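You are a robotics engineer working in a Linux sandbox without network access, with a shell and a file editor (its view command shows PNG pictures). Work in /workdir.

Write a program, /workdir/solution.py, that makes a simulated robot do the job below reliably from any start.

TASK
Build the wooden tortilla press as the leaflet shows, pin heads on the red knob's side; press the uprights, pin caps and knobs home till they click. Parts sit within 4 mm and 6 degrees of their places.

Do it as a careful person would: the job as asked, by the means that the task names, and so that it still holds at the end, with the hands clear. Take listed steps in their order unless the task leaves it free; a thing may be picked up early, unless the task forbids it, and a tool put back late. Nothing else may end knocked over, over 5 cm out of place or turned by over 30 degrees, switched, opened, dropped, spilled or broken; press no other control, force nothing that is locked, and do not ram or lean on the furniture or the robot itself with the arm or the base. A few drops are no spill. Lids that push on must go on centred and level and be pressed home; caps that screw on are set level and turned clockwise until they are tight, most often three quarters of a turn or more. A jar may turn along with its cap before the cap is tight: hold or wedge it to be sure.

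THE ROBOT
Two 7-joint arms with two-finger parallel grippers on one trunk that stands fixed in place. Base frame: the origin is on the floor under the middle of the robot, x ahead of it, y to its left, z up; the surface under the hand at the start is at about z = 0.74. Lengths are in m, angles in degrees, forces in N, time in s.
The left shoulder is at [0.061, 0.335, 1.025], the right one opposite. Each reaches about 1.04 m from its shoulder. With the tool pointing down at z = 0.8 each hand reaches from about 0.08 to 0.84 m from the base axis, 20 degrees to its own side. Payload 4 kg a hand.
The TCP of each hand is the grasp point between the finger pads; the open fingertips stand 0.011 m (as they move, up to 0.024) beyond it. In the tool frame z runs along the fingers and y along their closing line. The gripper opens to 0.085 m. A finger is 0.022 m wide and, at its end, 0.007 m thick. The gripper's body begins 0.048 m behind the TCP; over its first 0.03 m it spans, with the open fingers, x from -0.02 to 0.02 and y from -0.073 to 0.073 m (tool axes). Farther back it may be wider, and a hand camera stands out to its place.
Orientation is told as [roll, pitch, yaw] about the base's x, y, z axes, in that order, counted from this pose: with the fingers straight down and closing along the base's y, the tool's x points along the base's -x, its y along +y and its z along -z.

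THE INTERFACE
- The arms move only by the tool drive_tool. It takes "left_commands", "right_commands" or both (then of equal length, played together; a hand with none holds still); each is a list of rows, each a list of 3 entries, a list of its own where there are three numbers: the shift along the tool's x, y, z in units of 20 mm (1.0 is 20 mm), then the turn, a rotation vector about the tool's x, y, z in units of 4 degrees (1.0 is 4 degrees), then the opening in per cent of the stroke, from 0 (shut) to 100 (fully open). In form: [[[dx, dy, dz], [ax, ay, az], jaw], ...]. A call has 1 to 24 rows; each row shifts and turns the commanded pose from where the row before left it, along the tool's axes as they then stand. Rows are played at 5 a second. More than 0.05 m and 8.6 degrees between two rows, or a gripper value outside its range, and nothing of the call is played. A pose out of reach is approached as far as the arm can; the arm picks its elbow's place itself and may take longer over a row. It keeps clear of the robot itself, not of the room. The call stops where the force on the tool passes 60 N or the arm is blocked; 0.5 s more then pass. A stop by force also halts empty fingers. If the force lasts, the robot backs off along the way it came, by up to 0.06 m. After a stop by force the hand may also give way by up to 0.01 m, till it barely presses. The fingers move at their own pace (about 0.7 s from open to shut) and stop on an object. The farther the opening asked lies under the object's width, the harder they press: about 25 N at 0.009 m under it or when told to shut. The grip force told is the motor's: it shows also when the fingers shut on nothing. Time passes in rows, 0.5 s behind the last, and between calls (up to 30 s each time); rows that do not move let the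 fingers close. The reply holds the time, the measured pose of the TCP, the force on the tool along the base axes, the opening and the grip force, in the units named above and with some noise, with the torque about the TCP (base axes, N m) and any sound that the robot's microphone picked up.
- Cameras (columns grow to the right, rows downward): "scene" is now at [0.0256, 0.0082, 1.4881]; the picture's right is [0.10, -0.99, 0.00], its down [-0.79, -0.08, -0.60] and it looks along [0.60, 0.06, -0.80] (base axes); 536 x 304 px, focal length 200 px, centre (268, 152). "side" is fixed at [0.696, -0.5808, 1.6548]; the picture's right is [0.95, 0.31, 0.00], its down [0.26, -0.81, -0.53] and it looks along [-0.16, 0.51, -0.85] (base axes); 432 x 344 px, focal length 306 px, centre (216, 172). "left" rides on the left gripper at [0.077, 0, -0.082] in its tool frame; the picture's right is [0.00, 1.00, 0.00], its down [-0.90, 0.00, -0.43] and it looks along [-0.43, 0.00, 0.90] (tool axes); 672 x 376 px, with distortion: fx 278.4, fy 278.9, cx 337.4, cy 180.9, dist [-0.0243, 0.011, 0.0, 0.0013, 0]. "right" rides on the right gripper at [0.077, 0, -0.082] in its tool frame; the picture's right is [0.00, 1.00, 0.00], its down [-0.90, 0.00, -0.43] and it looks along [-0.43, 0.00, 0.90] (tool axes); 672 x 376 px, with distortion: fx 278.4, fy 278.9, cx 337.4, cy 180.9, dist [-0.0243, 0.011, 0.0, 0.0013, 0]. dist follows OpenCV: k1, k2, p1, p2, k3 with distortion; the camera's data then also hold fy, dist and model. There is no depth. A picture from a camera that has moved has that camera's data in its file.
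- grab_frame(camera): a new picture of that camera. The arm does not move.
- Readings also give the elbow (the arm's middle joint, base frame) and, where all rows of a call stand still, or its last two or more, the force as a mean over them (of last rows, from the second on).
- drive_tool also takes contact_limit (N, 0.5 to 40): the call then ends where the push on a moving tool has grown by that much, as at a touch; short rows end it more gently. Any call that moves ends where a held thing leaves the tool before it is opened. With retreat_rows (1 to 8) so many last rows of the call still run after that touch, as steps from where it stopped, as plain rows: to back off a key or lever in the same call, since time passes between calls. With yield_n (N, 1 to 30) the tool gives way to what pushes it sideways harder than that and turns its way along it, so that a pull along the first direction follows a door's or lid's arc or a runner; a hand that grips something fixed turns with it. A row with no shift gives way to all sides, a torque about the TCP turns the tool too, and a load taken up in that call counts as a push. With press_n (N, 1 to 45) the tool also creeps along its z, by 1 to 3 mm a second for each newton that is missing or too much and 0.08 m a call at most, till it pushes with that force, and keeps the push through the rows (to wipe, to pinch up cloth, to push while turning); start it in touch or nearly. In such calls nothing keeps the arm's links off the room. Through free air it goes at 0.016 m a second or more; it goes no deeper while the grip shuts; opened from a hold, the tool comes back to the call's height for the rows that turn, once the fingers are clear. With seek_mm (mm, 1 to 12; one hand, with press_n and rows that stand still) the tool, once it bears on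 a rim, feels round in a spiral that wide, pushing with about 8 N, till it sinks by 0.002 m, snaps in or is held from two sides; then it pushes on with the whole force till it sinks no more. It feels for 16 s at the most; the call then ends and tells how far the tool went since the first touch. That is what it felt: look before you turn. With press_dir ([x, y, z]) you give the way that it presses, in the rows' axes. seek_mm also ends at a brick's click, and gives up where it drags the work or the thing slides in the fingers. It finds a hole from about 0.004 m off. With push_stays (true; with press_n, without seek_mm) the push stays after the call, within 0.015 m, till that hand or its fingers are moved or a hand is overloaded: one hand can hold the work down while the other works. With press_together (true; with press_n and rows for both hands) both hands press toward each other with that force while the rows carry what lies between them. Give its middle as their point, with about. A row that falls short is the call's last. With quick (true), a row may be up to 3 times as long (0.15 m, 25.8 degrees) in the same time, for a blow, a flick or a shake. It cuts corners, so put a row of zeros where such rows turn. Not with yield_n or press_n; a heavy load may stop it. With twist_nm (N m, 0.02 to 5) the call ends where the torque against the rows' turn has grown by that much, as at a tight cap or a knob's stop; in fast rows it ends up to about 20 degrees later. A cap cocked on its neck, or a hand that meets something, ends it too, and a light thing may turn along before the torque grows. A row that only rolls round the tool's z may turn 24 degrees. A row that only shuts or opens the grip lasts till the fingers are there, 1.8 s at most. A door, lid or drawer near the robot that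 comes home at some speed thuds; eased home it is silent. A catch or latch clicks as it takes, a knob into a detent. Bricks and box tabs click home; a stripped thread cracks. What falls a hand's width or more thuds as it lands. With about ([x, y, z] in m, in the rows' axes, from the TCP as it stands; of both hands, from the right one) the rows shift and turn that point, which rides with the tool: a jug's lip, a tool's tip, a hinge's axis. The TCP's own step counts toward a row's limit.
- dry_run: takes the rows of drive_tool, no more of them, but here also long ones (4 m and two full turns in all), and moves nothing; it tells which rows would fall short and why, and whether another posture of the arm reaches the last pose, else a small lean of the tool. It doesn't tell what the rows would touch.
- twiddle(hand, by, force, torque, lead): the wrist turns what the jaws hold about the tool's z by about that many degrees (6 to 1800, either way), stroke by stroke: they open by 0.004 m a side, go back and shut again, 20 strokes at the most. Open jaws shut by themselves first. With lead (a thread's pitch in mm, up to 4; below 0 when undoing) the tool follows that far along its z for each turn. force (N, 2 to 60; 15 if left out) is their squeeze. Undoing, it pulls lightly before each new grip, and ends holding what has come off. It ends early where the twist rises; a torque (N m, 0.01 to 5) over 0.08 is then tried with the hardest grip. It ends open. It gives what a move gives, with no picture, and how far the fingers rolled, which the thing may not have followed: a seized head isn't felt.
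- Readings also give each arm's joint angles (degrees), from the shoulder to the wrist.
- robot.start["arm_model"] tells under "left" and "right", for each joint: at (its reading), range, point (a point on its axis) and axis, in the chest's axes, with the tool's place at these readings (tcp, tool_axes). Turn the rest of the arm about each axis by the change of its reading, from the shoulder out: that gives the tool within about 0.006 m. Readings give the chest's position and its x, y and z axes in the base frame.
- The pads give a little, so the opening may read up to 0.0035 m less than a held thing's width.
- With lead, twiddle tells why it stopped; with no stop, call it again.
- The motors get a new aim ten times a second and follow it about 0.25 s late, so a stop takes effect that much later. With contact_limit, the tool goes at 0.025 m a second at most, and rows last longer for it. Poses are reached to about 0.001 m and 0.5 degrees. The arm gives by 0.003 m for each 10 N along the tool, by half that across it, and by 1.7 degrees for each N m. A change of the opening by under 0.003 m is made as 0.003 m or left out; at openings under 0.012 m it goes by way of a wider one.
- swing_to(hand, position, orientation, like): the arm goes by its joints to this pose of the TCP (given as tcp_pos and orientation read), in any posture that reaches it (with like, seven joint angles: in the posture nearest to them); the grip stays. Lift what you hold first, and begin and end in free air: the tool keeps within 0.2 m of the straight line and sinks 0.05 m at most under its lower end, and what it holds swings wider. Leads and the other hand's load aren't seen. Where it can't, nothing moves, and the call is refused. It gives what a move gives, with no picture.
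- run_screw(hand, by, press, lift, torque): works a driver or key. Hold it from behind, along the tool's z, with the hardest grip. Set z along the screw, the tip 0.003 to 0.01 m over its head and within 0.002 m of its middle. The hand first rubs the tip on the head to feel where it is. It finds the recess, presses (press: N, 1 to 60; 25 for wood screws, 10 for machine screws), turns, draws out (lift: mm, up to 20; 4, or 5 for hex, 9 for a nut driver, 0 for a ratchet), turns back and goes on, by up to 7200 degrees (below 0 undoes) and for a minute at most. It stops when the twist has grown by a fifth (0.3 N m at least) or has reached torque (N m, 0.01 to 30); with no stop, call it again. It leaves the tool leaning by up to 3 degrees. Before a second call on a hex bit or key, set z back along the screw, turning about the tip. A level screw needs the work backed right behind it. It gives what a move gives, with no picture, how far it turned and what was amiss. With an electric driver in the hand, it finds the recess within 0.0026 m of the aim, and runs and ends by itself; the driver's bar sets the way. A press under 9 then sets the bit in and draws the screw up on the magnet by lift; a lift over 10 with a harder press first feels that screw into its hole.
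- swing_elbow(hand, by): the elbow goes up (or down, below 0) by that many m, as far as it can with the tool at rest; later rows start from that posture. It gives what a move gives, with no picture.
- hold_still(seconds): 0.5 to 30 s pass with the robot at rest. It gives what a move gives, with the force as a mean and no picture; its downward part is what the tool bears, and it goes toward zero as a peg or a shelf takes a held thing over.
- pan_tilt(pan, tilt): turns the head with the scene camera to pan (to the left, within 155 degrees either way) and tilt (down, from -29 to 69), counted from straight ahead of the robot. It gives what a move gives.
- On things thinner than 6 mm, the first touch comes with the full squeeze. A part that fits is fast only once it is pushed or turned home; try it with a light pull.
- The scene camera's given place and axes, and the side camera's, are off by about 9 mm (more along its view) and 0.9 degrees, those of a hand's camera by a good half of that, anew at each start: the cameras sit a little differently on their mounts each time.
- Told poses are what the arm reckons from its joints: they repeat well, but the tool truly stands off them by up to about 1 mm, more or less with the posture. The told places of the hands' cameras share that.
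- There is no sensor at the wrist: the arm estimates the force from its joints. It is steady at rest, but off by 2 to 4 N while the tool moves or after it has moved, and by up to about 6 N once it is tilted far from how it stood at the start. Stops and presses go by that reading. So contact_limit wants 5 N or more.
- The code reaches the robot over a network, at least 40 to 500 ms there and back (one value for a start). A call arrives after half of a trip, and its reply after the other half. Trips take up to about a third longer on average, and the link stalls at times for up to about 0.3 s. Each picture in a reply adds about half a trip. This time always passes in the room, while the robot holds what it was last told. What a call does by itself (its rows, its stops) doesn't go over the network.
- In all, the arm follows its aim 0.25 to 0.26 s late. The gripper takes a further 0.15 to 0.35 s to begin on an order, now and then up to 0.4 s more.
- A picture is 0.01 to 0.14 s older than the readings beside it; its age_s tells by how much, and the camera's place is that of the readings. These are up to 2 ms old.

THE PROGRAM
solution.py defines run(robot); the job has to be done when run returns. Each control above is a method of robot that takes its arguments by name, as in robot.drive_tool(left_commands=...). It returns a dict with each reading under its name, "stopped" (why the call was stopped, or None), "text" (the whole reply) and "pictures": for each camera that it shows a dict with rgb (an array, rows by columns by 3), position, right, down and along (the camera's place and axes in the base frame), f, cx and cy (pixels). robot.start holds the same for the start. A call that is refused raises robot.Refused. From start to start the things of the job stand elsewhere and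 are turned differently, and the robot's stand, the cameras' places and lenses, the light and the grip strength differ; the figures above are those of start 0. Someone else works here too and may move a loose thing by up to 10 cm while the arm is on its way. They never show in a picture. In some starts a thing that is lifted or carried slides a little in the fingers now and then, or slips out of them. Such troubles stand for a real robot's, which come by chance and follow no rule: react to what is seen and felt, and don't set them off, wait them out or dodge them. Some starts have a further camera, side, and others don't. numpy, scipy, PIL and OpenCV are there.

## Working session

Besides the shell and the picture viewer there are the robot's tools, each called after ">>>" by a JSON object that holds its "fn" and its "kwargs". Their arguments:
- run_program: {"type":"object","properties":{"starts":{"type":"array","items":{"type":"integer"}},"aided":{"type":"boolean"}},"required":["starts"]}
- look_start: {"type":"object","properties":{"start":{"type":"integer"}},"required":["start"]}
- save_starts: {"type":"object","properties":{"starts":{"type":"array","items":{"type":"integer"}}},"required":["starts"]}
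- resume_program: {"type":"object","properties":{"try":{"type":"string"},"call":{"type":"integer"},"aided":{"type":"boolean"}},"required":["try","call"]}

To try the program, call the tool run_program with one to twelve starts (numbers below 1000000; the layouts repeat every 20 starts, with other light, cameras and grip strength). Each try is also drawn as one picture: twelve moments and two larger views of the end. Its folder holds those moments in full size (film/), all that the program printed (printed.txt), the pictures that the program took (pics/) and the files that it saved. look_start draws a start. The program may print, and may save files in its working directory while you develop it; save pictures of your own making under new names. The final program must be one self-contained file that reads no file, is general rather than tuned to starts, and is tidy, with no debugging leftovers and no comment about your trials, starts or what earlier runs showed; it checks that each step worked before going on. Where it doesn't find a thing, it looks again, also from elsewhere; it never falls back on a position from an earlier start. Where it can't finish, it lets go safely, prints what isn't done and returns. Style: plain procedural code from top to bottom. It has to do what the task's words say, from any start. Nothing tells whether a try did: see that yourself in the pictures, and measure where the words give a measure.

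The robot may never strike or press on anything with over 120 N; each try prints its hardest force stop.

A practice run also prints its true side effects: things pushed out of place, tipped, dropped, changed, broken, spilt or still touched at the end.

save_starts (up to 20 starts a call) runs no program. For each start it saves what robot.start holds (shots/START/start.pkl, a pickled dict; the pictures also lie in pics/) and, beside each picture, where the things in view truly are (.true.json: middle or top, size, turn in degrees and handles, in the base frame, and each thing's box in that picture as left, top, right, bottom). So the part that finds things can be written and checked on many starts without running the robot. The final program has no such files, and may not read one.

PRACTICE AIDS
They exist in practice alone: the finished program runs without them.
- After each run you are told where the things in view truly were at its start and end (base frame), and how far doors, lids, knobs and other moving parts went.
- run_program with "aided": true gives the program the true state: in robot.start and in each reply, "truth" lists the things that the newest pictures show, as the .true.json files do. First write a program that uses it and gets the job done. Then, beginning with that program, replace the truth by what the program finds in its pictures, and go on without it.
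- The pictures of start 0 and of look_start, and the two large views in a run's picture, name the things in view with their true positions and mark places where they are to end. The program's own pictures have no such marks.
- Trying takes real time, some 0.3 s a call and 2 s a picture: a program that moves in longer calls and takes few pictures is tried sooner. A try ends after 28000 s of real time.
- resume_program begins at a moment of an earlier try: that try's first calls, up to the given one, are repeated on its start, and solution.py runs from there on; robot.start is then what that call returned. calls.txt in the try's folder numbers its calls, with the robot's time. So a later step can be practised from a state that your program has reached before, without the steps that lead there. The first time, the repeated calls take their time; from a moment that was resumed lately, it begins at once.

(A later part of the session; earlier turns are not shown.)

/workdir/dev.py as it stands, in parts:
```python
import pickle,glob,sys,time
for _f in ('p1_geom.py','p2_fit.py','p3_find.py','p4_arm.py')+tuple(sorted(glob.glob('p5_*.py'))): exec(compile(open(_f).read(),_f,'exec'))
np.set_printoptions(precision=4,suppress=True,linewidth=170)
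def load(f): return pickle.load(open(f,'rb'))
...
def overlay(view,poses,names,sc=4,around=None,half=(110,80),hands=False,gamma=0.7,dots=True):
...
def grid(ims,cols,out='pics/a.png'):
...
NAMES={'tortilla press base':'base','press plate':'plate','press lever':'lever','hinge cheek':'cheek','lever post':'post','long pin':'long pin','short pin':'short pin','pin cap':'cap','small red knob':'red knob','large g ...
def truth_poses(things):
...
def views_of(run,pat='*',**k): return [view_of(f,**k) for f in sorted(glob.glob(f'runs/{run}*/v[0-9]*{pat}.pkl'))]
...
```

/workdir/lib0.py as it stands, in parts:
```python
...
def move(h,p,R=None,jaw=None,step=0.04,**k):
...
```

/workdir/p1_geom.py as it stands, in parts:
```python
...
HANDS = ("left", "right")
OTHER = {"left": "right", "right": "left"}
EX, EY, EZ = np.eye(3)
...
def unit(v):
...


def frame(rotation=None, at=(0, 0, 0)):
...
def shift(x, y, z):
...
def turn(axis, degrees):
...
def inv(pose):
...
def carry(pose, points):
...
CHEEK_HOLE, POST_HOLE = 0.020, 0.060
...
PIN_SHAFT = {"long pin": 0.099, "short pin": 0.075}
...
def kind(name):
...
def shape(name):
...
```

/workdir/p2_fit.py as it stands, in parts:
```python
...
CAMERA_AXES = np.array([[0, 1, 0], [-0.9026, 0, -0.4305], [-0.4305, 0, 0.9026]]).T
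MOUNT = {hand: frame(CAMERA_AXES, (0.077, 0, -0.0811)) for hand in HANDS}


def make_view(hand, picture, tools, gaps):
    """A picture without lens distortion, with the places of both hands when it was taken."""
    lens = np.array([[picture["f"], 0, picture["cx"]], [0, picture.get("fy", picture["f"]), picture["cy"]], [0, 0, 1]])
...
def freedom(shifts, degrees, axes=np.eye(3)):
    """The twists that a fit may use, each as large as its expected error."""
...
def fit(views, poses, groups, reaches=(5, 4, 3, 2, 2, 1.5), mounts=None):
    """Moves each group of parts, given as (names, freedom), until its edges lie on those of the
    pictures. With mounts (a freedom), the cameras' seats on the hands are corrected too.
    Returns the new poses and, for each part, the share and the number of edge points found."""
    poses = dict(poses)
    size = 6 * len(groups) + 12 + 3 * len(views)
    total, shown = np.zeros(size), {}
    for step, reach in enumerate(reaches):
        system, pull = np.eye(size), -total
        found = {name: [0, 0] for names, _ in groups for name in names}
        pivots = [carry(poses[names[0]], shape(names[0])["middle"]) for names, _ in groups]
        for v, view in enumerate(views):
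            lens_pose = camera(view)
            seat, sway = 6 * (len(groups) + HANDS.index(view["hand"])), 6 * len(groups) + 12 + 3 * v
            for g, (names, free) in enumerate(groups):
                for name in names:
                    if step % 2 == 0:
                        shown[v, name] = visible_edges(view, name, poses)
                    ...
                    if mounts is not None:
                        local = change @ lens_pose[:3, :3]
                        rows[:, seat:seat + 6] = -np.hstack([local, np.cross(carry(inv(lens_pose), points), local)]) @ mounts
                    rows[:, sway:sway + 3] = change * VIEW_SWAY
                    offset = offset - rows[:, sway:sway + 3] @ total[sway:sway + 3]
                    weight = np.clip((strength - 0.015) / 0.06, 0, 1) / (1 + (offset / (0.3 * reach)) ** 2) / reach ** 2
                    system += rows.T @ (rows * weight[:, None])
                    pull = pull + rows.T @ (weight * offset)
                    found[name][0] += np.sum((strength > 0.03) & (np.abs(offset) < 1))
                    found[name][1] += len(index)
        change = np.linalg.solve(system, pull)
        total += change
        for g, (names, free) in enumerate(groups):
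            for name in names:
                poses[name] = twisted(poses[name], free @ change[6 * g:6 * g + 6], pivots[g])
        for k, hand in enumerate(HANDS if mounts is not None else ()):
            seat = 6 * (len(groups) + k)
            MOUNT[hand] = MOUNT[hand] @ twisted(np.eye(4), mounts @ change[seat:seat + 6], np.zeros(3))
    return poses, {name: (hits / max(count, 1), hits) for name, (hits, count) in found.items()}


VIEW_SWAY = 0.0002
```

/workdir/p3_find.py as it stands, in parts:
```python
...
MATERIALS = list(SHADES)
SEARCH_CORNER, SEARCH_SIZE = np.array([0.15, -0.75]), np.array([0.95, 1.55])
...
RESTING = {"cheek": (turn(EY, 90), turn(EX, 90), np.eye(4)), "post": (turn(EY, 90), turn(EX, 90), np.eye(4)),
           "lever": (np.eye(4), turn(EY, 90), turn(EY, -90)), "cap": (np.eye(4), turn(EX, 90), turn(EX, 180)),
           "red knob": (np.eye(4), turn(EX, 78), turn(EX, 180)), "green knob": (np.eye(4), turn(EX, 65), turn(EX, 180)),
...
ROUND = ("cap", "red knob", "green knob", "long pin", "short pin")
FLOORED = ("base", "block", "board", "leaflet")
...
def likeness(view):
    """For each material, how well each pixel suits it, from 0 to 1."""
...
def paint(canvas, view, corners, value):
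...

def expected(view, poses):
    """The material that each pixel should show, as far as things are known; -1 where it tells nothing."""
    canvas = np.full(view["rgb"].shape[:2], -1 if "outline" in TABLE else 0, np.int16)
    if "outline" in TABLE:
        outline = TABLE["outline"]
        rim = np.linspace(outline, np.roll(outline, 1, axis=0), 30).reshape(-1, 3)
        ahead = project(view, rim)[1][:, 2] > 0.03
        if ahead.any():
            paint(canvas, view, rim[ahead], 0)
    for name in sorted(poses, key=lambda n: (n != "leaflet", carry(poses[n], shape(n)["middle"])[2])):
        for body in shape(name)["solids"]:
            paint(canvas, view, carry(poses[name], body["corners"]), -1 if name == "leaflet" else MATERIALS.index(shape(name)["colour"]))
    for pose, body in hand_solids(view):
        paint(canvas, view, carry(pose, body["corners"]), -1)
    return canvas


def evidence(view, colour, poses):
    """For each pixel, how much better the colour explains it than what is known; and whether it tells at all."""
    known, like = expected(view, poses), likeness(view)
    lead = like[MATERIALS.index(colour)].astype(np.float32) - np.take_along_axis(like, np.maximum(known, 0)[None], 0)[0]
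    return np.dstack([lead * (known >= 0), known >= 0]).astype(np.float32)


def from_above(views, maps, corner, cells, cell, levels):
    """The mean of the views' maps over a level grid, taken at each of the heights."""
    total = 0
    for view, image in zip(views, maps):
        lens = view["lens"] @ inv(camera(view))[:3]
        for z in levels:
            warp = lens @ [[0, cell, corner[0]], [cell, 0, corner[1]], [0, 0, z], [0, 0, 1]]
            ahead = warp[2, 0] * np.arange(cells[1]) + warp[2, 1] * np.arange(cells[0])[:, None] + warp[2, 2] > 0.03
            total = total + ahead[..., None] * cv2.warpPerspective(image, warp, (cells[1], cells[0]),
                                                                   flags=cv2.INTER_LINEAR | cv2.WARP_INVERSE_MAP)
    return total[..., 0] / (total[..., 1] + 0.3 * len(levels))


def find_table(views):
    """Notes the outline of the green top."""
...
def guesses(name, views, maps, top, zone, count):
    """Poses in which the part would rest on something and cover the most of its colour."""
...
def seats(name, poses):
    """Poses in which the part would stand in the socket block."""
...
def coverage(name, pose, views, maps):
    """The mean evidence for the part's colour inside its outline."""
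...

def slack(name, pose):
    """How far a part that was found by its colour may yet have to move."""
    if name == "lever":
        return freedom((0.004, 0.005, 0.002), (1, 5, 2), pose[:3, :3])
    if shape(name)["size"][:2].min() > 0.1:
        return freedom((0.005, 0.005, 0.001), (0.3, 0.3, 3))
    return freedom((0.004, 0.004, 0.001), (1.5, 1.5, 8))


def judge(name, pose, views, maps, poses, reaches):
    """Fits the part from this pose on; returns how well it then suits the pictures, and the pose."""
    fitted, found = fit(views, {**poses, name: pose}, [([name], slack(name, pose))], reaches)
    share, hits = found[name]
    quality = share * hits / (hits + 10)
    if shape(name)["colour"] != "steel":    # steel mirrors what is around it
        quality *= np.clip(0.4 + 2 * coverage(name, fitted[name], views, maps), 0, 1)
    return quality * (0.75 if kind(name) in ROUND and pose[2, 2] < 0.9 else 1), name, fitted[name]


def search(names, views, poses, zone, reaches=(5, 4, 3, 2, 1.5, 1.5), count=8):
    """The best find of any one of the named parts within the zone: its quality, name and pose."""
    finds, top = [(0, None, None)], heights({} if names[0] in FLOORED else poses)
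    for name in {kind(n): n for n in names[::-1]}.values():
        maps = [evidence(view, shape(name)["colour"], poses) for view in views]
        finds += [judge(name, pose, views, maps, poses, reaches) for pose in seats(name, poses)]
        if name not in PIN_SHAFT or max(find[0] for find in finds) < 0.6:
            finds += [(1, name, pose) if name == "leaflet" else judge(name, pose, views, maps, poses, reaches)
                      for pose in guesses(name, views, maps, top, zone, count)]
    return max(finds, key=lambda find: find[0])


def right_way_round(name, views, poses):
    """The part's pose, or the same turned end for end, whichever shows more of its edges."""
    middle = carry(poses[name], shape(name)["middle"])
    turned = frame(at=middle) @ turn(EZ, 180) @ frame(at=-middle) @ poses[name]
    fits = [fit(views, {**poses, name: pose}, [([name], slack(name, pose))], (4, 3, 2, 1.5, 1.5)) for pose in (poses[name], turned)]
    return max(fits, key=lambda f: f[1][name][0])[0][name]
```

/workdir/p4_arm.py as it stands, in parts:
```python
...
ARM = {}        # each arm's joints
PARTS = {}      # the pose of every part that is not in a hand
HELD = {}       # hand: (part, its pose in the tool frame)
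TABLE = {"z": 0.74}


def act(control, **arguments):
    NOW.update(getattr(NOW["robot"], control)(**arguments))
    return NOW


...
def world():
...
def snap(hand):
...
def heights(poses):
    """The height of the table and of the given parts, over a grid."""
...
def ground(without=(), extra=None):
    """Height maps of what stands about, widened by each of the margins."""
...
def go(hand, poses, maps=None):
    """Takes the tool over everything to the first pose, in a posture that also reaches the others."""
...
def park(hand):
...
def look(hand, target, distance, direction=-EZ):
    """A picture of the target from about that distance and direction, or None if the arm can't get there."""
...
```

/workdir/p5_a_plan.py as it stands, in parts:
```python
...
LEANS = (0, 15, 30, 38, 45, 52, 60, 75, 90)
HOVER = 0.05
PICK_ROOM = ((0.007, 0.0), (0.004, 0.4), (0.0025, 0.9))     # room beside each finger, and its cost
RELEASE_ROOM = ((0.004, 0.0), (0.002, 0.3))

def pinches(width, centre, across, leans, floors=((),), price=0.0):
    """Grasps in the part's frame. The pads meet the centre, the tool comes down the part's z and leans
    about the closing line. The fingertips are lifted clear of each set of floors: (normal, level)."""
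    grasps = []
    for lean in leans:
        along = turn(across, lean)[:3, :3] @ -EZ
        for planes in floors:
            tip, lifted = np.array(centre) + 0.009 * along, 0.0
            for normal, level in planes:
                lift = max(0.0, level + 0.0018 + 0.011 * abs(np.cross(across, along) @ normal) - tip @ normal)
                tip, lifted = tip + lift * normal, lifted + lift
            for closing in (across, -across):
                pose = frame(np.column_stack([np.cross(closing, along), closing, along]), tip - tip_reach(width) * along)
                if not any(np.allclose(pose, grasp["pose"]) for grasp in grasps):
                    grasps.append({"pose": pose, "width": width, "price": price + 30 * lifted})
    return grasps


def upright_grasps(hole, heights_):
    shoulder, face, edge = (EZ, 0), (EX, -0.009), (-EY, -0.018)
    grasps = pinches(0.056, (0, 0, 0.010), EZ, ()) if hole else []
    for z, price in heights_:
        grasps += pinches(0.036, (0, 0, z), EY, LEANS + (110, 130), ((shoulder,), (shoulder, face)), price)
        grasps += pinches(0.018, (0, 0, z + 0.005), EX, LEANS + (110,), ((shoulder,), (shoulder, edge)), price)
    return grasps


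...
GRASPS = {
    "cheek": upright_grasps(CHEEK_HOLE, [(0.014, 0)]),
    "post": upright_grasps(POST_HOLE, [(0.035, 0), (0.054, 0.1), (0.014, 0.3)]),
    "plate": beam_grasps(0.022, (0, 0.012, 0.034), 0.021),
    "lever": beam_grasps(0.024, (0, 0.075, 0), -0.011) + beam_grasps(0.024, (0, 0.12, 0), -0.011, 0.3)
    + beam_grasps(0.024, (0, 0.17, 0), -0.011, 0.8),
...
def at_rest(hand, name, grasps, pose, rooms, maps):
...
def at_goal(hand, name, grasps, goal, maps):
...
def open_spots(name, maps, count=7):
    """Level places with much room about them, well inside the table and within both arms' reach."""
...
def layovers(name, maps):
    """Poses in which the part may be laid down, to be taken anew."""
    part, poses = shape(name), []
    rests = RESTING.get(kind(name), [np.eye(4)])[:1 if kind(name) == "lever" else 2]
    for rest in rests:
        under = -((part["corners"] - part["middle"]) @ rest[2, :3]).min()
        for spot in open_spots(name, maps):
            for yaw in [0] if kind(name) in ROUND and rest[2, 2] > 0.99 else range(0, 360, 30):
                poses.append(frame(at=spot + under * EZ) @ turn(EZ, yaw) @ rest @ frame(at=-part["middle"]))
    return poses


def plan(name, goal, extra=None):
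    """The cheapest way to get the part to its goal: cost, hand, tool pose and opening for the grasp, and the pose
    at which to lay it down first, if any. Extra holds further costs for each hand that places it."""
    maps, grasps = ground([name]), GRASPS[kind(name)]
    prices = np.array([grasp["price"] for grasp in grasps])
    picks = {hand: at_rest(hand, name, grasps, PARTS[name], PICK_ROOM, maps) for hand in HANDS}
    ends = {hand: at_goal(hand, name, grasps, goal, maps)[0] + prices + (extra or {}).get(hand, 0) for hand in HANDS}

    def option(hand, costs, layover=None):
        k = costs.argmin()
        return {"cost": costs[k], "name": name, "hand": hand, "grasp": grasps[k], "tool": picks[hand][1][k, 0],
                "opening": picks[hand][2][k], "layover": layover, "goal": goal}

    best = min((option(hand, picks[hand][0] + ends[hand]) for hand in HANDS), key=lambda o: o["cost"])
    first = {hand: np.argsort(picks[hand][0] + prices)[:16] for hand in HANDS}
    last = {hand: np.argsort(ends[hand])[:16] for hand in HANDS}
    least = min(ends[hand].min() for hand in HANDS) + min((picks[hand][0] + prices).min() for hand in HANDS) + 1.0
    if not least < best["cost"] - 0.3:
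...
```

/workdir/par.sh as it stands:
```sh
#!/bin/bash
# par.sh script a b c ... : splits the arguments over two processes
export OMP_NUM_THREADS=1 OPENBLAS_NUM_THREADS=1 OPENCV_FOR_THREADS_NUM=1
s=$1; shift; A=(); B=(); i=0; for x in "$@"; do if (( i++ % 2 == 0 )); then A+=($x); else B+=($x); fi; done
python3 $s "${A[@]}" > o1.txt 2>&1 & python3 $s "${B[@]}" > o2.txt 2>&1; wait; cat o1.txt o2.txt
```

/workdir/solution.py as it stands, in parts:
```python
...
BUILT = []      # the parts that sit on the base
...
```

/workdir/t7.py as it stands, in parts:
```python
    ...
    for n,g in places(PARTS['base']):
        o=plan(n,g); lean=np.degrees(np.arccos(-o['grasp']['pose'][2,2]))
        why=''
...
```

```bash
cd /workdir && head -12 runs/009_start9/calls.txt | cut -c1-150; sed -n 65,80p runs/009_start9/calls.txt | cut -c1-120; python3 - <<'E'
import pickle
d=pickle.load(open('runs/009_start9/v000_left.pkl','rb')); print(d['r'].keys()); print(d['r']['truth'][:3])
E
grep -c . runs/009_start9/calls.txt; cat t5.py; du -sh runs; df -h . | tail -1
```

```text
1 0.4 s dry_run
2 4.3 s drive_tool
3 4.7 s dry_run
4 10.3 s drive_tool
5 11.7 s drive_tool
6 12.7 s drive_tool
7 12.9 s grab_frame
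8 13.6 s dry_run
9 16.3 s drive_tool
10 17.2 s drive_tool
11 17.5 s grab_frame
12 18.0 s dry_run
65 131.4 s drive_tool
66 132.4 s drive_tool
67 132.6 s grab_frame
68 139.7 s dry_run
69 144.1 s drive_tool
70 144.6 s dry_run
71 147.9 s drive_tool
72 148.8 s drive_tool
73 149.1 s grab_frame
74 150.4 s dry_run
75 153.3 s drive_tool
76 155.4 s drive_tool
77 156.4 s drive_tool
78 156.6 s grab_frame
79 159.7 s drive_tool
80 161.1 s drive_tool
dict_keys(['stopped', 'clock', 'left_tcp_pos', 'left_orientation', 'left_force', 'left_ft_torque', 'left_finger_gap', 'left_gripper_force', 'left_joint angles', 'left_elbow', 'right_tcp_pos', 'right_orientation', 'right_force', 'right_ft_torque', 'right_finger_gap', 'right_gripper_force', 'right_joint angles', 'right_elbow', 'chest position', 'chest axes', 'head pan, tilt', 'truth', 'left_mean force', 'right_mean force', "right joints allow a turn about the tool's z of", "left joints allow a turn about the tool's z of", 'taken'])
[{'name': 'tortilla press base', 'centre': [0.441, 0.138, 0.756], 'size': [0.18, 0.28, 0.032], 'yaw': -78.0, 'tilt': 0, 'foot_top_z': [0.74, 0.772]}, {'name': 'long pin', 'centre': [0.422, -0.202, 0.802], 'size': [0.022, 0.022, 0.113], 'yaw': -93.0, 'tilt': 180, 'foot_top_z': [0.746, 0.859]}, {'name': 'short pin', 'centre': [0.419, -0.259, 0.79], 'size': [0.022, 0.022, 0.089], 'yaw': -93.0, 'tilt': 180, 'foot_top_z': [0.746, 0.835]}]
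135
exec(open('dev.py').read())
M0={h:MOUNT[h].copy() for h in HANDS}
def err(n,p,L):
    best=(9,0)
    for m in L:
        if kind(m)!=kind(n): continue
        d=np.linalg.norm(carry(p,shape(n)['middle'])-carry(L[m],shape(n)['middle']))
        ax=2 if kind(n) in('cheek','post','cap','red knob','green knob','long pin','short pin') else 1
        c=p[:3,ax]@L[m][:3,ax]
        if n=='board': c=abs(c)
        best=min(best,(d,np.degrees(np.arccos(np.clip(c,-1,1)))))
    return best
for s in map(int,sys.argv[1:]):
    L,M,T=LAB[s]; MOUNT.update({h:M0[h].copy() for h in HANDS}); GREEN.clear(); V=survey_views(s); t0=time.time()
    find_table(V); P={}; zone=np.array([SEARCH_CORNER,SEARCH_CORNER+SEARCH_SIZE]); msg=[]
    def do(names,zone,**k):
        names=list(names)
        while names:
            q,n,p=search(names,V,P,zone,**k)
            if n is None: msg.append('MISS '+str(names)); break
            P[n]=p; names.remove(n); Q[n]=q
    Q={}
    do(['base'],zone,reaches=(10,8,6,4,3,2),count=2); do(['block'],zone,reaches=(10,8,6,4,3,2),count=2)
    for re in ((10,8,6,5,4,3),(3,2,2,1.5)):
        P,q=fit(V,P,[([n],freedom((.004,.004,0),(0,0,1))) for n in P],re,mounts=freedom((.004,)*3,(.6,)*3))
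    do(['leaflet'],np.array([P['base'][:2,3]+(.2,-.25),P['base'][:2,3]+(.5,.25)]),count=1)
    for n in('board','plate','lever'): do([n],zone,count=3)
    zone[1,1]=P['board'][1,3]+.18
    t1=time.time()
    for g in (['cheek 1','cheek 2','post 1','post 2'],['long pin','short pin'],['cap 1','cap 2'],['red knob'],['green knob']): do(g,zone)
    for n in P:
        d,a=err(n,P[n],L); msg.append(('%s %d'%(n[:2]+n[-1]*(n[-1] in '12'),Q[n]*100))+(' !!%d/%d'%(d*1000,a) if d>.012 or a>8 else ''))
    print(s,'%.0f+%.0fs'%(t1-t0,time.time()-t1),', '.join(msg),flush=True)
    pickle.dump((P,dict(MOUNT)),open('found%d.pkl'%s,'wb'))
1.9G	runs
/dev/vda        252G  3.3G   78G   5% /
```

```bash
cd /workdir && python3 - <<'E'
import re
s=open('p2_fit.py').read()
s=s.replace("""    Returns the new poses and, for each part, the share and the number of edge points found.\"\"\"""","""    Returns the new poses and, for each group, how many edge points were found and how many sought.\"\"\"""")
s=s.replace("found = {name: [0, 0] for names, _ in groups for name in names}","found = np.zeros((len(groups), 2))")
s=s.replace("""                    found[name][0] += np.sum((strength > 0.03) & (np.abs(offset) < 1))
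                    found[name][1] += len(index)
""","""                    found[g] += np.sum((strength > 0.03) & (np.abs(offset) < 1)), len(index)
""")
s=s.replace("return poses, {name: (hits / max(count, 1), hits) for name, (hits, count) in found.items()}\n\n\nVIEW_SWAY = 0.0002\n","return poses, found\n")
s=s.replace("for hand in HANDS}\n\n\ndef make_view","for hand in HANDS}\nVIEW_SWAY = 0.0002\n\n\ndef make_view")
open('p2_fit.py','w').write(s)
s=open('p3_find.py').read()
a=s.index("def slack(")
s=s[:a]+'''def slack(name, pose):
    """How far a part that was found by its colour may yet have to move."""
    if name == "lever":
        return freedom((0.004, 0.005, 0.002), (1, 5, 2), pose[:3, :3])
    if name in FLOORED:
        return freedom((0.005, 0.005, 0), (0, 0, 3))
    if name == "plate":
        return freedom((0.005, 0.005, 0.001), (0.3, 0.3, 3))
    return freedom((0.004, 0.004, 0.001), (1.5, 1.5, 8))


def with_riders(name, pose):
    """The part's pose, and for the base those of all that is built on it."""
    return {name: pose, **{rider: pose @ seat for rider, seat in BUILT.items() if name == "base"}}


def judge(name, pose, views, maps, poses, reaches, free=None):
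    """Fits the part from this pose on; returns how well it then suits the pictures, its name and the pose."""
    group = with_riders(name, pose)
    fitted, ((hits, count),) = fit(views, {**poses, **group}, [(list(group), slack(name, pose) if free is None else free)], reaches)
    quality = hits / max(count, 1) * hits / (hits + 10)
    if shape(name)["colour"] != "steel":    # steel mirrors what is around it
        quality *= np.clip(0.4 + 2 * coverage(name, fitted[name], views, maps), 0, 1)
    return quality, name, fitted[name]


def search(names, views, poses, zone, reaches=(5, 4, 3, 2, 1.5, 1.5), count=8):
    """The best find of any one of the named parts within the zone: its quality, name and pose."""
    finds, top = [(0, None, None)], heights({} if names[0] in FLOORED else poses)
    for name in {kind(n): n for n in names[::-1]}.values():
        maps = [evidence(view, shape(name)["colour"], poses) for view in views]
        finds += [judge(name, pose, views, maps, poses, reaches) for pose in seats(name, poses)]
        if name not in PIN_SHAFT or max(find[0] for find in finds) < 0.6:
            for pose in guesses(name, views, maps, top, zone, count):
                quality, _, pose = (1, name, pose) if name == "leaflet" else judge(name, pose, views, maps, poses, reaches)
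                finds.append((quality * (0.75 if kind(name) in ROUND and pose[2, 2] < 0.9 else 1), name, pose))
    return max(finds, key=lambda find: find[0])


def refit(name, views, poses, starts, free=None):
    """The quality and the pose of the part's best fit from any of these poses on."""
    others = {n: pose for n, pose in poses.items() if n not in with_riders(name, starts[0])}
    maps = [evidence(view, shape(name)["colour"], others) for view in views]
    fits = [judge(name, pose, views, maps, others, reaches, free)
            for pose in starts for reaches in ((4, 3, 2, 1.5, 1.5), (10, 7, 5, 3, 2, 1.5, 1.5))]
    return max(fits, key=lambda f: f[0])[::2]


def end_for_end(name, pose):
    middle = carry(pose, shape(name)["middle"])
    return frame(at=middle) @ turn(EZ, 180) @ frame(at=-middle) @ pose
'''
open('p3_find.py','w').write(s)
s=open('p4_arm.py').read()
s=s.replace('''TABLE = {"z": 0.74}
''','''BUILT = {}      # the parts on the base, and their poses in its frame
TABLE = {"z": 0.74}
''')
s=s.replace('''def act(control''','''def need(condition, trouble):
    if not condition:
        raise RuntimeError(trouble)


def act(control''')
open('p4_arm.py','w').write(s)
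E
cat > p5_b_see.py <<'E'


# ---------------------------------------------------------------- keeping track of things

SURVEY = {"left": ((0.55, 0.40), (0.64, 0.14), (0.45, 0.22)), "right": ((0.46, -0.08), (0.66, -0.14), (0.54, -0.36))}
OVERHEAD = frame(np.array([[0, -1, 0], [-1, 0, 0], [0, 0, -1.0]]).T)
WHOLE_TABLE = np.array([SEARCH_CORNER, SEARCH_CORNER + SEARCH_SIZE])
SMALL_PARTS = (["cheek 1", "cheek 2", "post 1", "post 2"], ["long pin", "short pin"], ["cap 1", "cap 2"],
               ["red knob"], ["green knob"])
SEEN = 0.35     # the least quality of a fit that is believed


def middle_of(name):
    return carry(PARTS[name], shape(name)["middle"])


def note(name, pose):
    PARTS.update(with_riders(name, pose))
    if name in BUILT:
        BUILT[name] = inv(PARTS["base"]) @ pose


def confirm(name, views, starts=None, free=None):
    """Corrects the part's pose from the views; tells whether it is there at all."""
    quality, pose = refit(name, views, world(), starts or [PARTS[name]], free)
    if quality > SEEN:
        note(name, pose)
    return quality > SEEN


def survey(offset=0.0):
    """Pictures of the whole table from above."""
    views = []
    for hand in HANDS:
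        park(OTHER[hand])
        for x, y in SURVEY[hand]:
            if go(hand, [shift(x + offset, y - offset, TABLE["z"] + 0.41) @ OVERHEAD @ inv(MOUNT[hand])]):
                views.append(snap(hand))
    return views


def collect(names, views, zone, least, **options):
    """Finds as many of the named parts as the views show well enough."""
    names = [name for name in names if name not in world()]
    while names:
        quality, name, pose = search(names, views, world(), zone, **options)
        if quality < least:
            break
        if name in FLOORED[:3]:
            pose[2, 3] = TABLE["z"] + shape(name)["size"][2]
        note(name, pose)
        names.remove(name)
        if name in ("base", "block", "lever"):
            confirm(name, views, [pose, end_for_end(name, pose)])


def work_zone():
    """The table without the end where other people's things lie."""
    zone = WHOLE_TABLE.copy()
    if "board" in PARTS:
        zone[1, 1] = PARTS["board"][1, 3] + 0.22
    return zone


def find_large(views):
    for name in ("base", "block"):
        collect([name], views, WHOLE_TABLE, 0.15, reaches=(10, 8, 6, 4, 3, 2), count=2)
    need("base" in PARTS, "the base isn't found")


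def find_rest(views):
    collect(["leaflet"], views, PARTS["base"][:2, 3] + np.array([(0.2, -0.25), (0.5, 0.25)]), 0.5, count=1)
    for name in ("board", "plate", "lever"):
        collect([name], views, work_zone(), 0.25, count=3)
    for names in SMALL_PARTS:
        collect(names, views, work_zone(), SEEN)


def calibrate(views):
    """Corrects the cameras' seats on the hands together with the poses of the base and the block."""
    names = [name for name in ("base", "block") if name in PARTS]
    for reaches in [(10, 8, 6, 5, 4, 3)] * 2 + [(3, 2, 2, 1.5, 1.5, 1.5)]:
        groups = [([name], freedom((0.004, 0.004, 0), (0, 0, 1))) for name in names]
        PARTS.update(fit(views, PARTS, groups, reaches, freedom((0.004,) * 3, (0.6,) * 3))[0])


def get_bearings(offset):
    """Surveys the table, calibrates both cameras on the base and finds every part."""
    views = survey(offset)
    PARTS.clear()
    find_table(views)
    find_large(views)
    calibrate(views)
    find_rest(views)
    near = []
    for hand in HANDS[::-1]:
        park(OTHER[hand])
        side = ARM[hand]["side"]
        for x, y in ((0.8, 0), (0.1, -0.8 * side), (-0.3, 0.2 * side), (0.4, 0.6 * side)):
            near += filter(None, [look(hand, middle_of("base"), 0.25, unit(np.array([x, y, -1.0])))])
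    calibrate(views + near)
    for name in [name for name in PARTS if name not in ("base", "block")]:
        del PARTS[name]
    for name in list(PARTS):
        confirm(name, views + near, [PARTS[name], end_for_end(name, PARTS[name])])
    find_rest(views)
    need(all(refit("base", [view], PARTS, [PARTS["base"]], freedom((0.001,) * 3, (0, 0, 0.3)))[0] > SEEN for view in near),
         "the base isn't where it was")


def take_stock(offset):
    """Looks over the whole table again, and searches for all that isn't where it was."""
    views = survey(offset)
    if not confirm("base", views):
        for name in with_riders("base", PARTS["base"]):
            del PARTS[name]
    for name in [name for name in PARTS if name not in ("base", "leaflet")]:
        if not confirm(name, views):
            del PARTS[name]
            BUILT.pop(name, None)
    find_large(views)
    find_rest(views)
E
cat > t10.py <<'E'
exec(open('dev.py').read())
V=views_of('009',use_axes=True)[:14]; views,near=V[:6],V[6:]
T=truth_poses([t for v in V for t in v['d']['r']['truth'] if t['name'] in NAMES][::-1][:0]); TT={}
for v in V:
    for t in v['d']['r']['truth']: TT[t['name'],tuple(t['centre'])]=t
def errs():
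    out=[]
    for t in TT.values():
        k=NAMES.get(t['name']); c=[(np.linalg.norm(middle_of(n)-t['centre']),n) for n in PARTS if kind(n)==k]
        if c: n=min(c)[1]; out.append('%s %s'%(n,((middle_of(n)-t['centre'])*1000).round(1)))
    print('; '.join(out),[ (MOUNT[h][:3,3]*1000).round(1) for h in HANDS],'%.0fs'%(time.time()-t0))
t0=time.time()
find_table(views); find_large(views); errs(); calibrate(views); find_rest(views); errs()
calibrate(V)
for name in [name for name in PARTS if name not in ("base", "block")]: del PARTS[name]
for name in list(PARTS): confirm(name, V, [PARTS[name], end_for_end(name, PARTS[name])])
find_rest(views); errs()
print([round(refit("base", [view], PARTS, [PARTS["base"]], freedom((0.001,) * 3, (0, 0, 0.3)))[0],2) for view in near])
print({n:round(refit(n,views,PARTS,[PARTS[n]])[0],2) for n in PARTS})
pickle.dump((dict(PARTS),dict(MOUNT),dict(TABLE)),open('st9.pkl','wb'))
E
python3 t10.py
```

```text
base [-4.4  2.   0. ]; block [-2.4  5.4  0. ] [array([ 77. ,   0. , -81.1]), array([ 77. ,   0. , -81.1])] 4s
base [-2.3  4.5  0. ]; short pin [ 11.1 115.8   0.5]; plate [-1.6  5.4  0.5]; lever [-2.3 10.4 -5.6]; cheek 1 [-1.9  4.2 -0.5]; cheek 2 [-2.3  3.6 -0.4]; post 1 [-1.2  4.5 -0.3]; post 2 [-1.3  4.3 17.7]; cap 1 [-1.6  3.6  0.1]; cap 2 [-2.   3.2  0.1]; red knob [-2.3  4.   0. ]; green knob [-1.7  3.5 -0.1]; board [-2.5  5.1  0. ]; leaflet [ 2.7  1.5 -0.5]; block [-1.8  4.5  0. ] [array([ 69.2,  -0.7, -68.2]), array([ 79.9,   2.7, -92.1])] 35s
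base [-0.2  0.8  0. ]; long pin [ 0.2 -0.2  0.5]; short pin [0.7 0.5 0.5]; plate [ 0.   1.8 -0.1]; lever [-0.6  6.6 -5.7]; cheek 1 [0.  0.6 0.2]; cheek 2 [-0.3  0.   0.4]; post 2 [0.7 0.7 0.3]; post 1 [0.7 0.2 0.1]; cap 1 [ 0.3 -0.7  0.2]; cap 2 [ 0.1 -0.6  0.1]; red knob [-0.5  0.4  0.4]; green knob [0.7 0.9 0.2]; board [-0.7  0.5  0. ]; leaflet [ 4.8 -2.2 -0.5]; block [0.1 0.5 0. ] [array([ 69.8,   2.3, -67.6]), array([ 82.7,   4.6, -91.4])] 62s
[np.float64(0.89), np.float64(0.96), np.float64(0.8), np.float64(0.78), np.float64(0.89), np.float64(0.96), np.float64(0.91), np.float64(0.96)]
{'base': np.float64(0.93), 'block': np.float64(0.93), 'leaflet': np.float64(0.52), 'board': np.float64(0.22), 'plate': np.float64(0.79), 'lever': np.float64(0.82), 'post 1': np.float64(0.92), 'post 2': np.float64(0.88), 'cheek 1': np.float64(0.83), 'cheek 2': np.float64(0.82), 'long pin': np.float64(0.85), 'short pin': np.float64(0.81), 'cap 1': np.float64(0.79), 'cap 2': np.float64(0.74), 'red knob': np.float64(0.81), 'green knob': np.float64(0.8)}
```

```bash
cd /workdir && python3 - <<'E'
s=open('p3_find.py').read()
s=s.replace('''def expected(view, poses):
    """The material that each pixel should show, as far as things are known; -1 where it tells nothing."""''','''def expected(view, poses, level=9.0):
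    """The material that each pixel should show, as far as things are known; -1 where it tells nothing,
    as on the hands and on things above the level."""''')
s=s.replace('''    for name in sorted(poses, key=lambda n: (n != "leaflet", carry(poses[n], shape(n)["middle"])[2])):
        for body in shape(name)["solids"]:
            paint(canvas, view, carry(poses[name], body["corners"]), -1 if name == "leaflet" else MATERIALS.index(shape(name)["colour"]))
''','''    for height, name in sorted((carry(pose, shape(n)["middle"])[2] * (n != "leaflet"), n) for n, pose in poses.items()):
        value = -1 if name == "leaflet" or height > level else MATERIALS.index(shape(name)["colour"])
        for body in shape(name)["solids"]:
            paint(canvas, view, carry(poses[name], body["corners"]), value)
''')
s=s.replace("def evidence(view, colour, poses):","def evidence(view, colour, poses, level=9.0):").replace("known, like = expected(view, poses), likeness(view)","known, like = expected(view, poses, level), likeness(view)")
s=s.replace('''    maps = [evidence(view, shape(name)["colour"], others) for view in views]''','''    maps = [evidence(view, shape(name)["colour"], others, carry(starts[0], shape(name)["middle"])[2] + 0.002) for view in views]''')
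s=s.replace('''(0.75 if kind(name) in ROUND and pose[2, 2] < 0.9 else 1)''','''(0.75 if shape(name)["colour"] != "dark" and pose[2, 2] < 0.9 else 1)''')
open('p3_find.py','w').write(s)
s=open('p5_a_plan.py').read()
s=s.replace('''    grasps = pinches(0.056, (0, 0, 0.010), EZ, ()) if hole else []
''','''    grasps = []
''').replace("def upright_grasps(hole, heights_):","def upright_grasps(levels):").replace("in heights_:","in levels:").replace("upright_grasps(CHEEK_HOLE, ","upright_grasps(").replace("upright_grasps(POST_HOLE, ","upright_grasps(")
a=s.index("def plan(")
s=s[:a]+'''def cheapest(grasps, costs, count):
    return [grasps[k] for k in np.argsort(costs)[:min(count, np.isfinite(costs).sum())]]


def plan(name, goal, extra):
    """The cheapest way to get the part to its goal: cost, hand, grasp, its tool pose and opening, and the pose
    at which to lay the part down first, if any. Extra holds a further cost for each hand that might place it."""
    maps, grasps = ground([name]), GRASPS[kind(name)]
    prices = np.array([grasp["price"] for grasp in grasps])
    picks = {hand: at_rest(hand, name, grasps, PARTS[name], PICK_ROOM, maps) for hand in HANDS}
    starts = {hand: picks[hand][0] + prices for hand in HANDS}
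    ends = {hand: at_goal(hand, name, grasps, goal, maps)[0] + prices + extra[hand] for hand in HANDS}

    def option(hand, costs, layover=None):
        k = costs.argmin()
        return {"cost": costs[k], "name": name, "hand": hand, "grasp": grasps[k], "tool": picks[hand][1][k, 0],
                "opening": picks[hand][2][k], "layover": layover}

    def resting_costs(hand, costs, pose, rooms):
        """The costs, with that of having each grasp at the pose added."""
        usable = np.flatnonzero(np.isfinite(costs))
        total = np.full(len(grasps), np.inf)
        if len(usable):
            total[usable] = costs[usable] + at_rest(hand, name, [grasps[k] for k in usable], pose, rooms, maps)[0]
        return total

    best = min((option(hand, picks[hand][0] + ends[hand]) for hand in HANDS), key=lambda o: o["cost"])
    least = LAYOVER + min(costs.min() for costs in starts.values()) + min(costs.min() for costs in ends.values())
    for pose in layovers(name, maps) if least + 0.5 < best["cost"] else ():
        onward = min(resting_costs(hand, ends[hand], pose, PICK_ROOM[:2]).min() for hand in HANDS)
        for hand in HANDS if LAYOVER + onward < best["cost"] else ():
            costs = resting_costs(hand, starts[hand], pose, RELEASE_ROOM) + LAYOVER + onward
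            best = min(best, option(hand, costs, pose), key=lambda o: o["cost"])
        if best["cost"] < least + 0.5:
            break
    return best
'''
s=s.replace('''def cheapest(grasps, costs, count):
    return [grasps[k] for k in np.argsort(costs)[:min(count, np.isfinite(costs).sum())]]


''','')
s=s.replace("HOVER = 0.05\n","HOVER = 0.05\nLAYOVER = 1.0   # the cost of laying a part down to take it anew\n")
s=s.replace('''    for rest in rests:
        under = -((part["corners"] - part["middle"]) @ rest[2, :3]).min()
        for spot in open_spots(name, maps):
''','''    for spot in open_spots(name, maps):
        for rest in rests:
            under = -((part["corners"] - part["middle"]) @ rest[2, :3]).min()
''')
open('p5_a_plan.py','w').write(s)
s=open('t7.py').read().replace("plan(n,g)","plan(n,g,{'left':0,'right':0})"); open('t7.py','w').write(s)
E
python3 t10.py | tail -3; ./par.sh t7.py $(seq 0 19)
```

```text
base [-0.2  0.8  0. ]; long pin [ 0.2 -0.2  0.5]; short pin [0.7 0.5 0.5]; plate [ 0.   1.8 -0.1]; lever [-0.6  6.6 -5.7]; cheek 1 [0.  0.6 0.2]; cheek 2 [-0.3  0.   0.4]; post 2 [0.7 0.7 0.3]; post 1 [0.7 0.2 0.1]; cap 1 [ 0.3 -0.7  0.2]; cap 2 [ 0.1 -0.6  0.1]; red knob [-0.5  0.4  0.4]; green knob [0.7 0.9 0.2]; board [-0.7  0.5  0. ]; leaflet [ 4.8 -2.2 -0.5]; block [0.1 0.5 0. ] [array([ 69.8,   2.3, -67.6]), array([ 82.7,   4.6, -91.4])] 68s
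[np.float64(0.89), np.float64(0.96), np.float64(0.8), np.float64(0.78), np.float64(0.89), np.float64(0.96), np.float64(0.91), np.float64(0.96)]
{'base': np.float64(0.93), 'block': np.float64(0.93), 'leaflet': np.float64(0.52), 'board': np.float64(0.76), 'plate': np.float64(0.79), 'lever': np.float64(0.82), 'post 1': np.float64(0.92), 'post 2': np.float64(0.88), 'cheek 1': np.float64(0.83), 'cheek 2': np.float64(0.82), 'long pin': np.float64(0.85), 'short pin': np.float64(0.81), 'cap 1': np.float64(0.79), 'cap 2': np.float64(0.74), 'red knob': np.float64(0.81), 'green knob': np.float64(0.8)}
0 [ 0.63 -0.01] -83 10s ch L0.7, ch R0.3, pl L0.0, lo LinfG, ca L1.6, re R0.0, po R0.0, po LinfP, le R0.0, sh R1.2, ca L1.4, gr R0.0
2 [ 0.66 -0.07] -94 8s ch LinfP, ch LinfP, pl L0.2, lo LinfG, ca LinfG, re R0.0, po LinfP, po R1.4*, le R0.0, sh R1.2, ca L0.6, gr R0.0
4 [0.6  0.02] -113 9s ch R0.0, ch R1.3*, pl L0.0, lo R1.3, ca LinfG, re R0.0, po R0.0, po R1.8*, le L0.0, sh L1.2, ca L0.8, gr R0.0
6 [0.66 0.07] 5 10s ch R1.5, ch R1.9*, pl L0.0, lo L1.7*, ca R0.8, re R0.0, po R0.0, po Linf, le L0.0, sh L1.7*, ca L0.7, gr L0.0
8 [0.5  0.04] 98 13s ch LinfP, ch R1.3*, pl L0.0, lo R1.3, ca L2.0, re R0.0, po R0.0, po R1.4*, le L0.0, sh L1.2, ca R0.8, gr R0.0
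10 [0.54 0.02] -90 9s ch R3.5*, ch R1.3*, pl L0.1, lo R1.3, ca L0.8, re R0.0, po R0.0, po LinfP, le R1.2, sh L1.2, ca L0.6, gr R0.0
12 [0.58 0.1 ] -92 9s ch L0.0, ch R1.8*, pl L0.0, lo R1.3, ca L1.9, re R0.0, po L2.4*, po R0.1, le L0.0, sh L1.2, ca L0.6, gr L0.0
14 [ 0.46 -0.08] -106 11s ch LinfP, ch LinfP, pl L0.0, lo R1.3, ca L1.6, re L0.0, po R0.0, po R1.8*, le R0.0, sh R1.2, ca L0.6, gr R0.0
16 [ 0.62 -0.  ] -100 9s ch R1.7*, ch LinfP, pl L0.0, lo R1.3, ca LinfG, re R0.0, po R0.0, po R2.0*, le R0.0, sh R1.2, ca L0.8, gr R0.0
18 [0.51 0.05] -80 11s ch LinfP, ch LinfP, pl L0.0, lo R1.4, ca L1.6, re R0.0, po R0.0, po LinfP, le R0.0, sh L1.2, ca R1.4, gr L0.0
1 [0.67 0.1 ] 97 10s ch R2.8*, ch LinfP, pl L0.0, lo R1.3, ca R1.6, re L0.0, po LinfP, po LinfP, le L0.1, sh L1.2, ca R0.8, gr R0.0
3 [ 0.5  -0.06] 81 10s ch LinfP, ch R0.0, pl L0.0, lo R1.3, ca L1.8, re R0.0, po R0.0, po R3.9*, le R0.0, sh R1.2, ca R0.8, gr R0.0
5 [ 0.52 -0.  ] -96 9s ch R1.7*, ch R1.0*, pl L0.0, lo R1.3, ca L1.6, re L0.0, po R0.0, po R1.5, le R0.0, sh L1.2, ca L1.4, gr R0.0
7 [0.48 0.01] -94 11s ch R1.7*, ch R1.3*, pl L0.0, lo R1.3, ca L1.6, re L0.0, po R0.0, po LinfP, le R0.0, sh L1.2, ca R0.8, gr R0.0
9 [0.44 0.14] -78 10s ch LinfP, ch LinfP, pl L0.1, lo R1.3, ca L1.6, re L0.0, po R0.0, po L1.9*, le R0.2, sh L1.2, ca R1.4, gr L0.0
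11 [0.43 0.11] -91 16s ch L0.0, ch LinfP, pl L0.0, lo R1.3, ca L0.8, re L0.0, po R2.8*, po R1.5*, le R0.0, sh L1.2, ca L0.8, gr L0.0
13 [ 0.48 -0.01] -88 11s ch R2.3, ch R0.6, pl L0.0, lo R1.3, ca L1.6, re L0.0, po L3.2*, po R1.4*, le R0.5, sh R1.2, ca R0.6, gr R0.0
15 [ 0.56 -0.01] -93 7s ch R0.0, ch R1.3*, pl L0.0, lo R1.3, ca L1.6, re R0.0, po R2.3*, po R2.4*, le R0.0, sh R1.2, ca L1.4, gr R0.0
17 [0.68 0.16] 89 8s ch LinfP, ch L1.4*, pl L0.0, lo L1.3, ca R1.6, re L0.0, po R0.1, po LinfP, le L0.4, sh L1.2, ca R0.8, gr R0.0
19 [ 0.59 -0.02] 105 12s ch LinfP, ch R1.8*, pl L0.0, lo R1.3, ca R1.8, re R0.0, po R2.2*, po R1.8*, le R0.0, sh R1.2, ca R1.0, gr R0.0
```

```bash
cd /workdir && cat > t11.py <<'E'
exec(open('dev.py').read())
V=views_of('009',use_axes=True)[:14]; P,M,T=load('st9.pkl'); PARTS.update(P); MOUNT.update(M); TABLE.update(T)
print(P['lever'])
ims=[overlay(V[i],P,['lever'],sc=2.5,around=middle_of('lever'),half=(110,130)) for i in (0,2,1)]
grid(ims,3)
E
python3 t11.py
```

```text
[[ 0.0019  0.9997 -0.0233  0.3006]
 [ 0.0187  0.0233  0.9996  0.3318]
 [ 0.9998 -0.0024 -0.0186  0.7596]
 [ 0.      0.      0.      1.    ]]
```

View /workdir/pics/a.png

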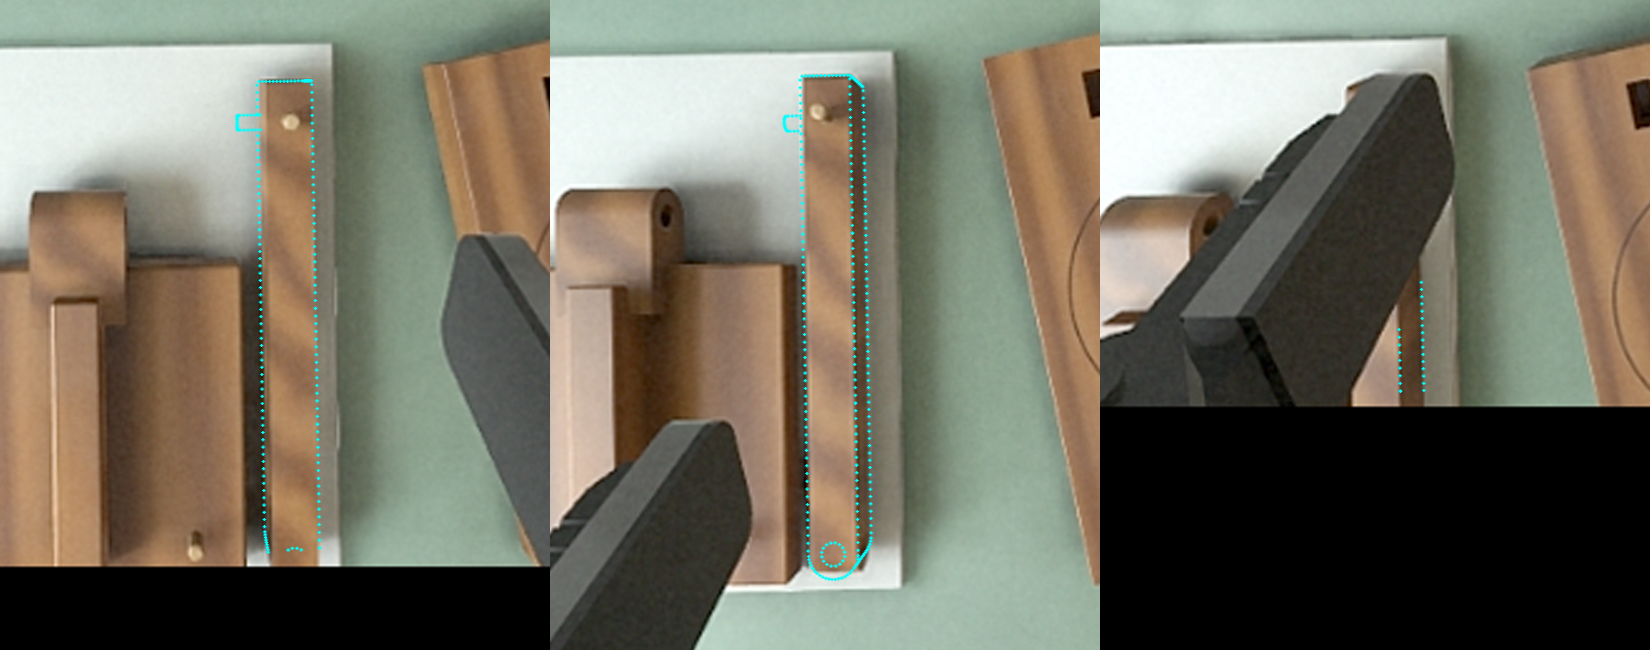

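```bash
cd /workdir && python3 - <<'E'
s=open('p3_find.py').read()
s=s.replace('''           "lever": (np.eye(4), turn(EY, 90), turn(EY, -90)), "cap"''','''           "cap"''')
a=s.index("def end_for_end")
s=s[:a]+'''def look_alikes(name, pose):
    """The pose, and those that the part's outline can hardly be told from."""
    middle = carry(pose, shape(name)["middle"])
    return [frame(at=middle) @ turn(EZ, yaw) @ frame(at=-middle) @ pose @ turn(EY, roll)
            for yaw in (0, 180) for roll in ((0, 90, -90) if name == "lever" else (0,))]
'''
open('p3_find.py','w').write(s)
s=open('p5_b_see.py').read()
s=s.replace("[pose, end_for_end(name, pose)]","look_alikes(name, pose)").replace("[PARTS[name], end_for_end(name, PARTS[name])]","look_alikes(name, PARTS[name])")
open('p5_b_see.py','w').write(s)
s=open('p5_a_plan.py').read()
s=s.replace('''[:1 if kind(name) == "lever" else 2]''','[:2]')
open('p5_a_plan.py','w').write(s)
s=open('t10.py').read().replace("[PARTS[name], end_for_end(name, PARTS[name])]","look_alikes(name, PARTS[name])")
s+="\nprint([round(refit('lever',views,PARTS,[p])[0],2) for p in look_alikes('lever',PARTS['lever'])])\n"
open('t10.py','w').write(s)
E
python3 t10.py | tail -4 | cut -c1-400
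```

```text
base [-0.2  0.8  0. ]; long pin [ 0.2 -0.2  0.5]; short pin [0.7 0.5 0.5]; plate [ 0.   1.8 -0.1]; lever [-0.2  0.1  0.5]; cheek 1 [0.  0.6 0.2]; cheek 2 [-0.3  0.   0.4]; post 2 [0.7 0.7 0.3]; post 1 [0.7 0.2 0.1]; cap 1 [ 0.3 -0.7  0.2]; cap 2 [ 0.1 -0.6  0.1]; red knob [-0.5  0.4  0.4]; green knob [0.7 0.9 0.2]; board [-0.7  0.5  0. ]; leaflet [ 4.8 -2.2 -0.5]; block [0.1 0.5 0. ] [array([ 69.8
[np.float64(0.89), np.float64(0.96), np.float64(0.8), np.float64(0.78), np.float64(0.89), np.float64(0.96), np.float64(0.91), np.float64(0.96)]
{'base': np.float64(0.93), 'block': np.float64(0.93), 'leaflet': np.float64(0.52), 'board': np.float64(0.76), 'plate': np.float64(0.79), 'lever': np.float64(0.91), 'post 1': np.float64(0.92), 'post 2': np.float64(0.88), 'cheek 1': np.float64(0.83), 'cheek 2': np.float64(0.82), 'long pin': np.float64(0.85), 'short pin': np.float64(0.81), 'cap 1': np.float64(0.79), 'cap 2': np.float64(0.74), 'red kn
[np.float64(0.91), np.float64(0.79), np.float64(0.81), np.float64(0.79), np.float64(0.81), np.float64(0.79)]
```

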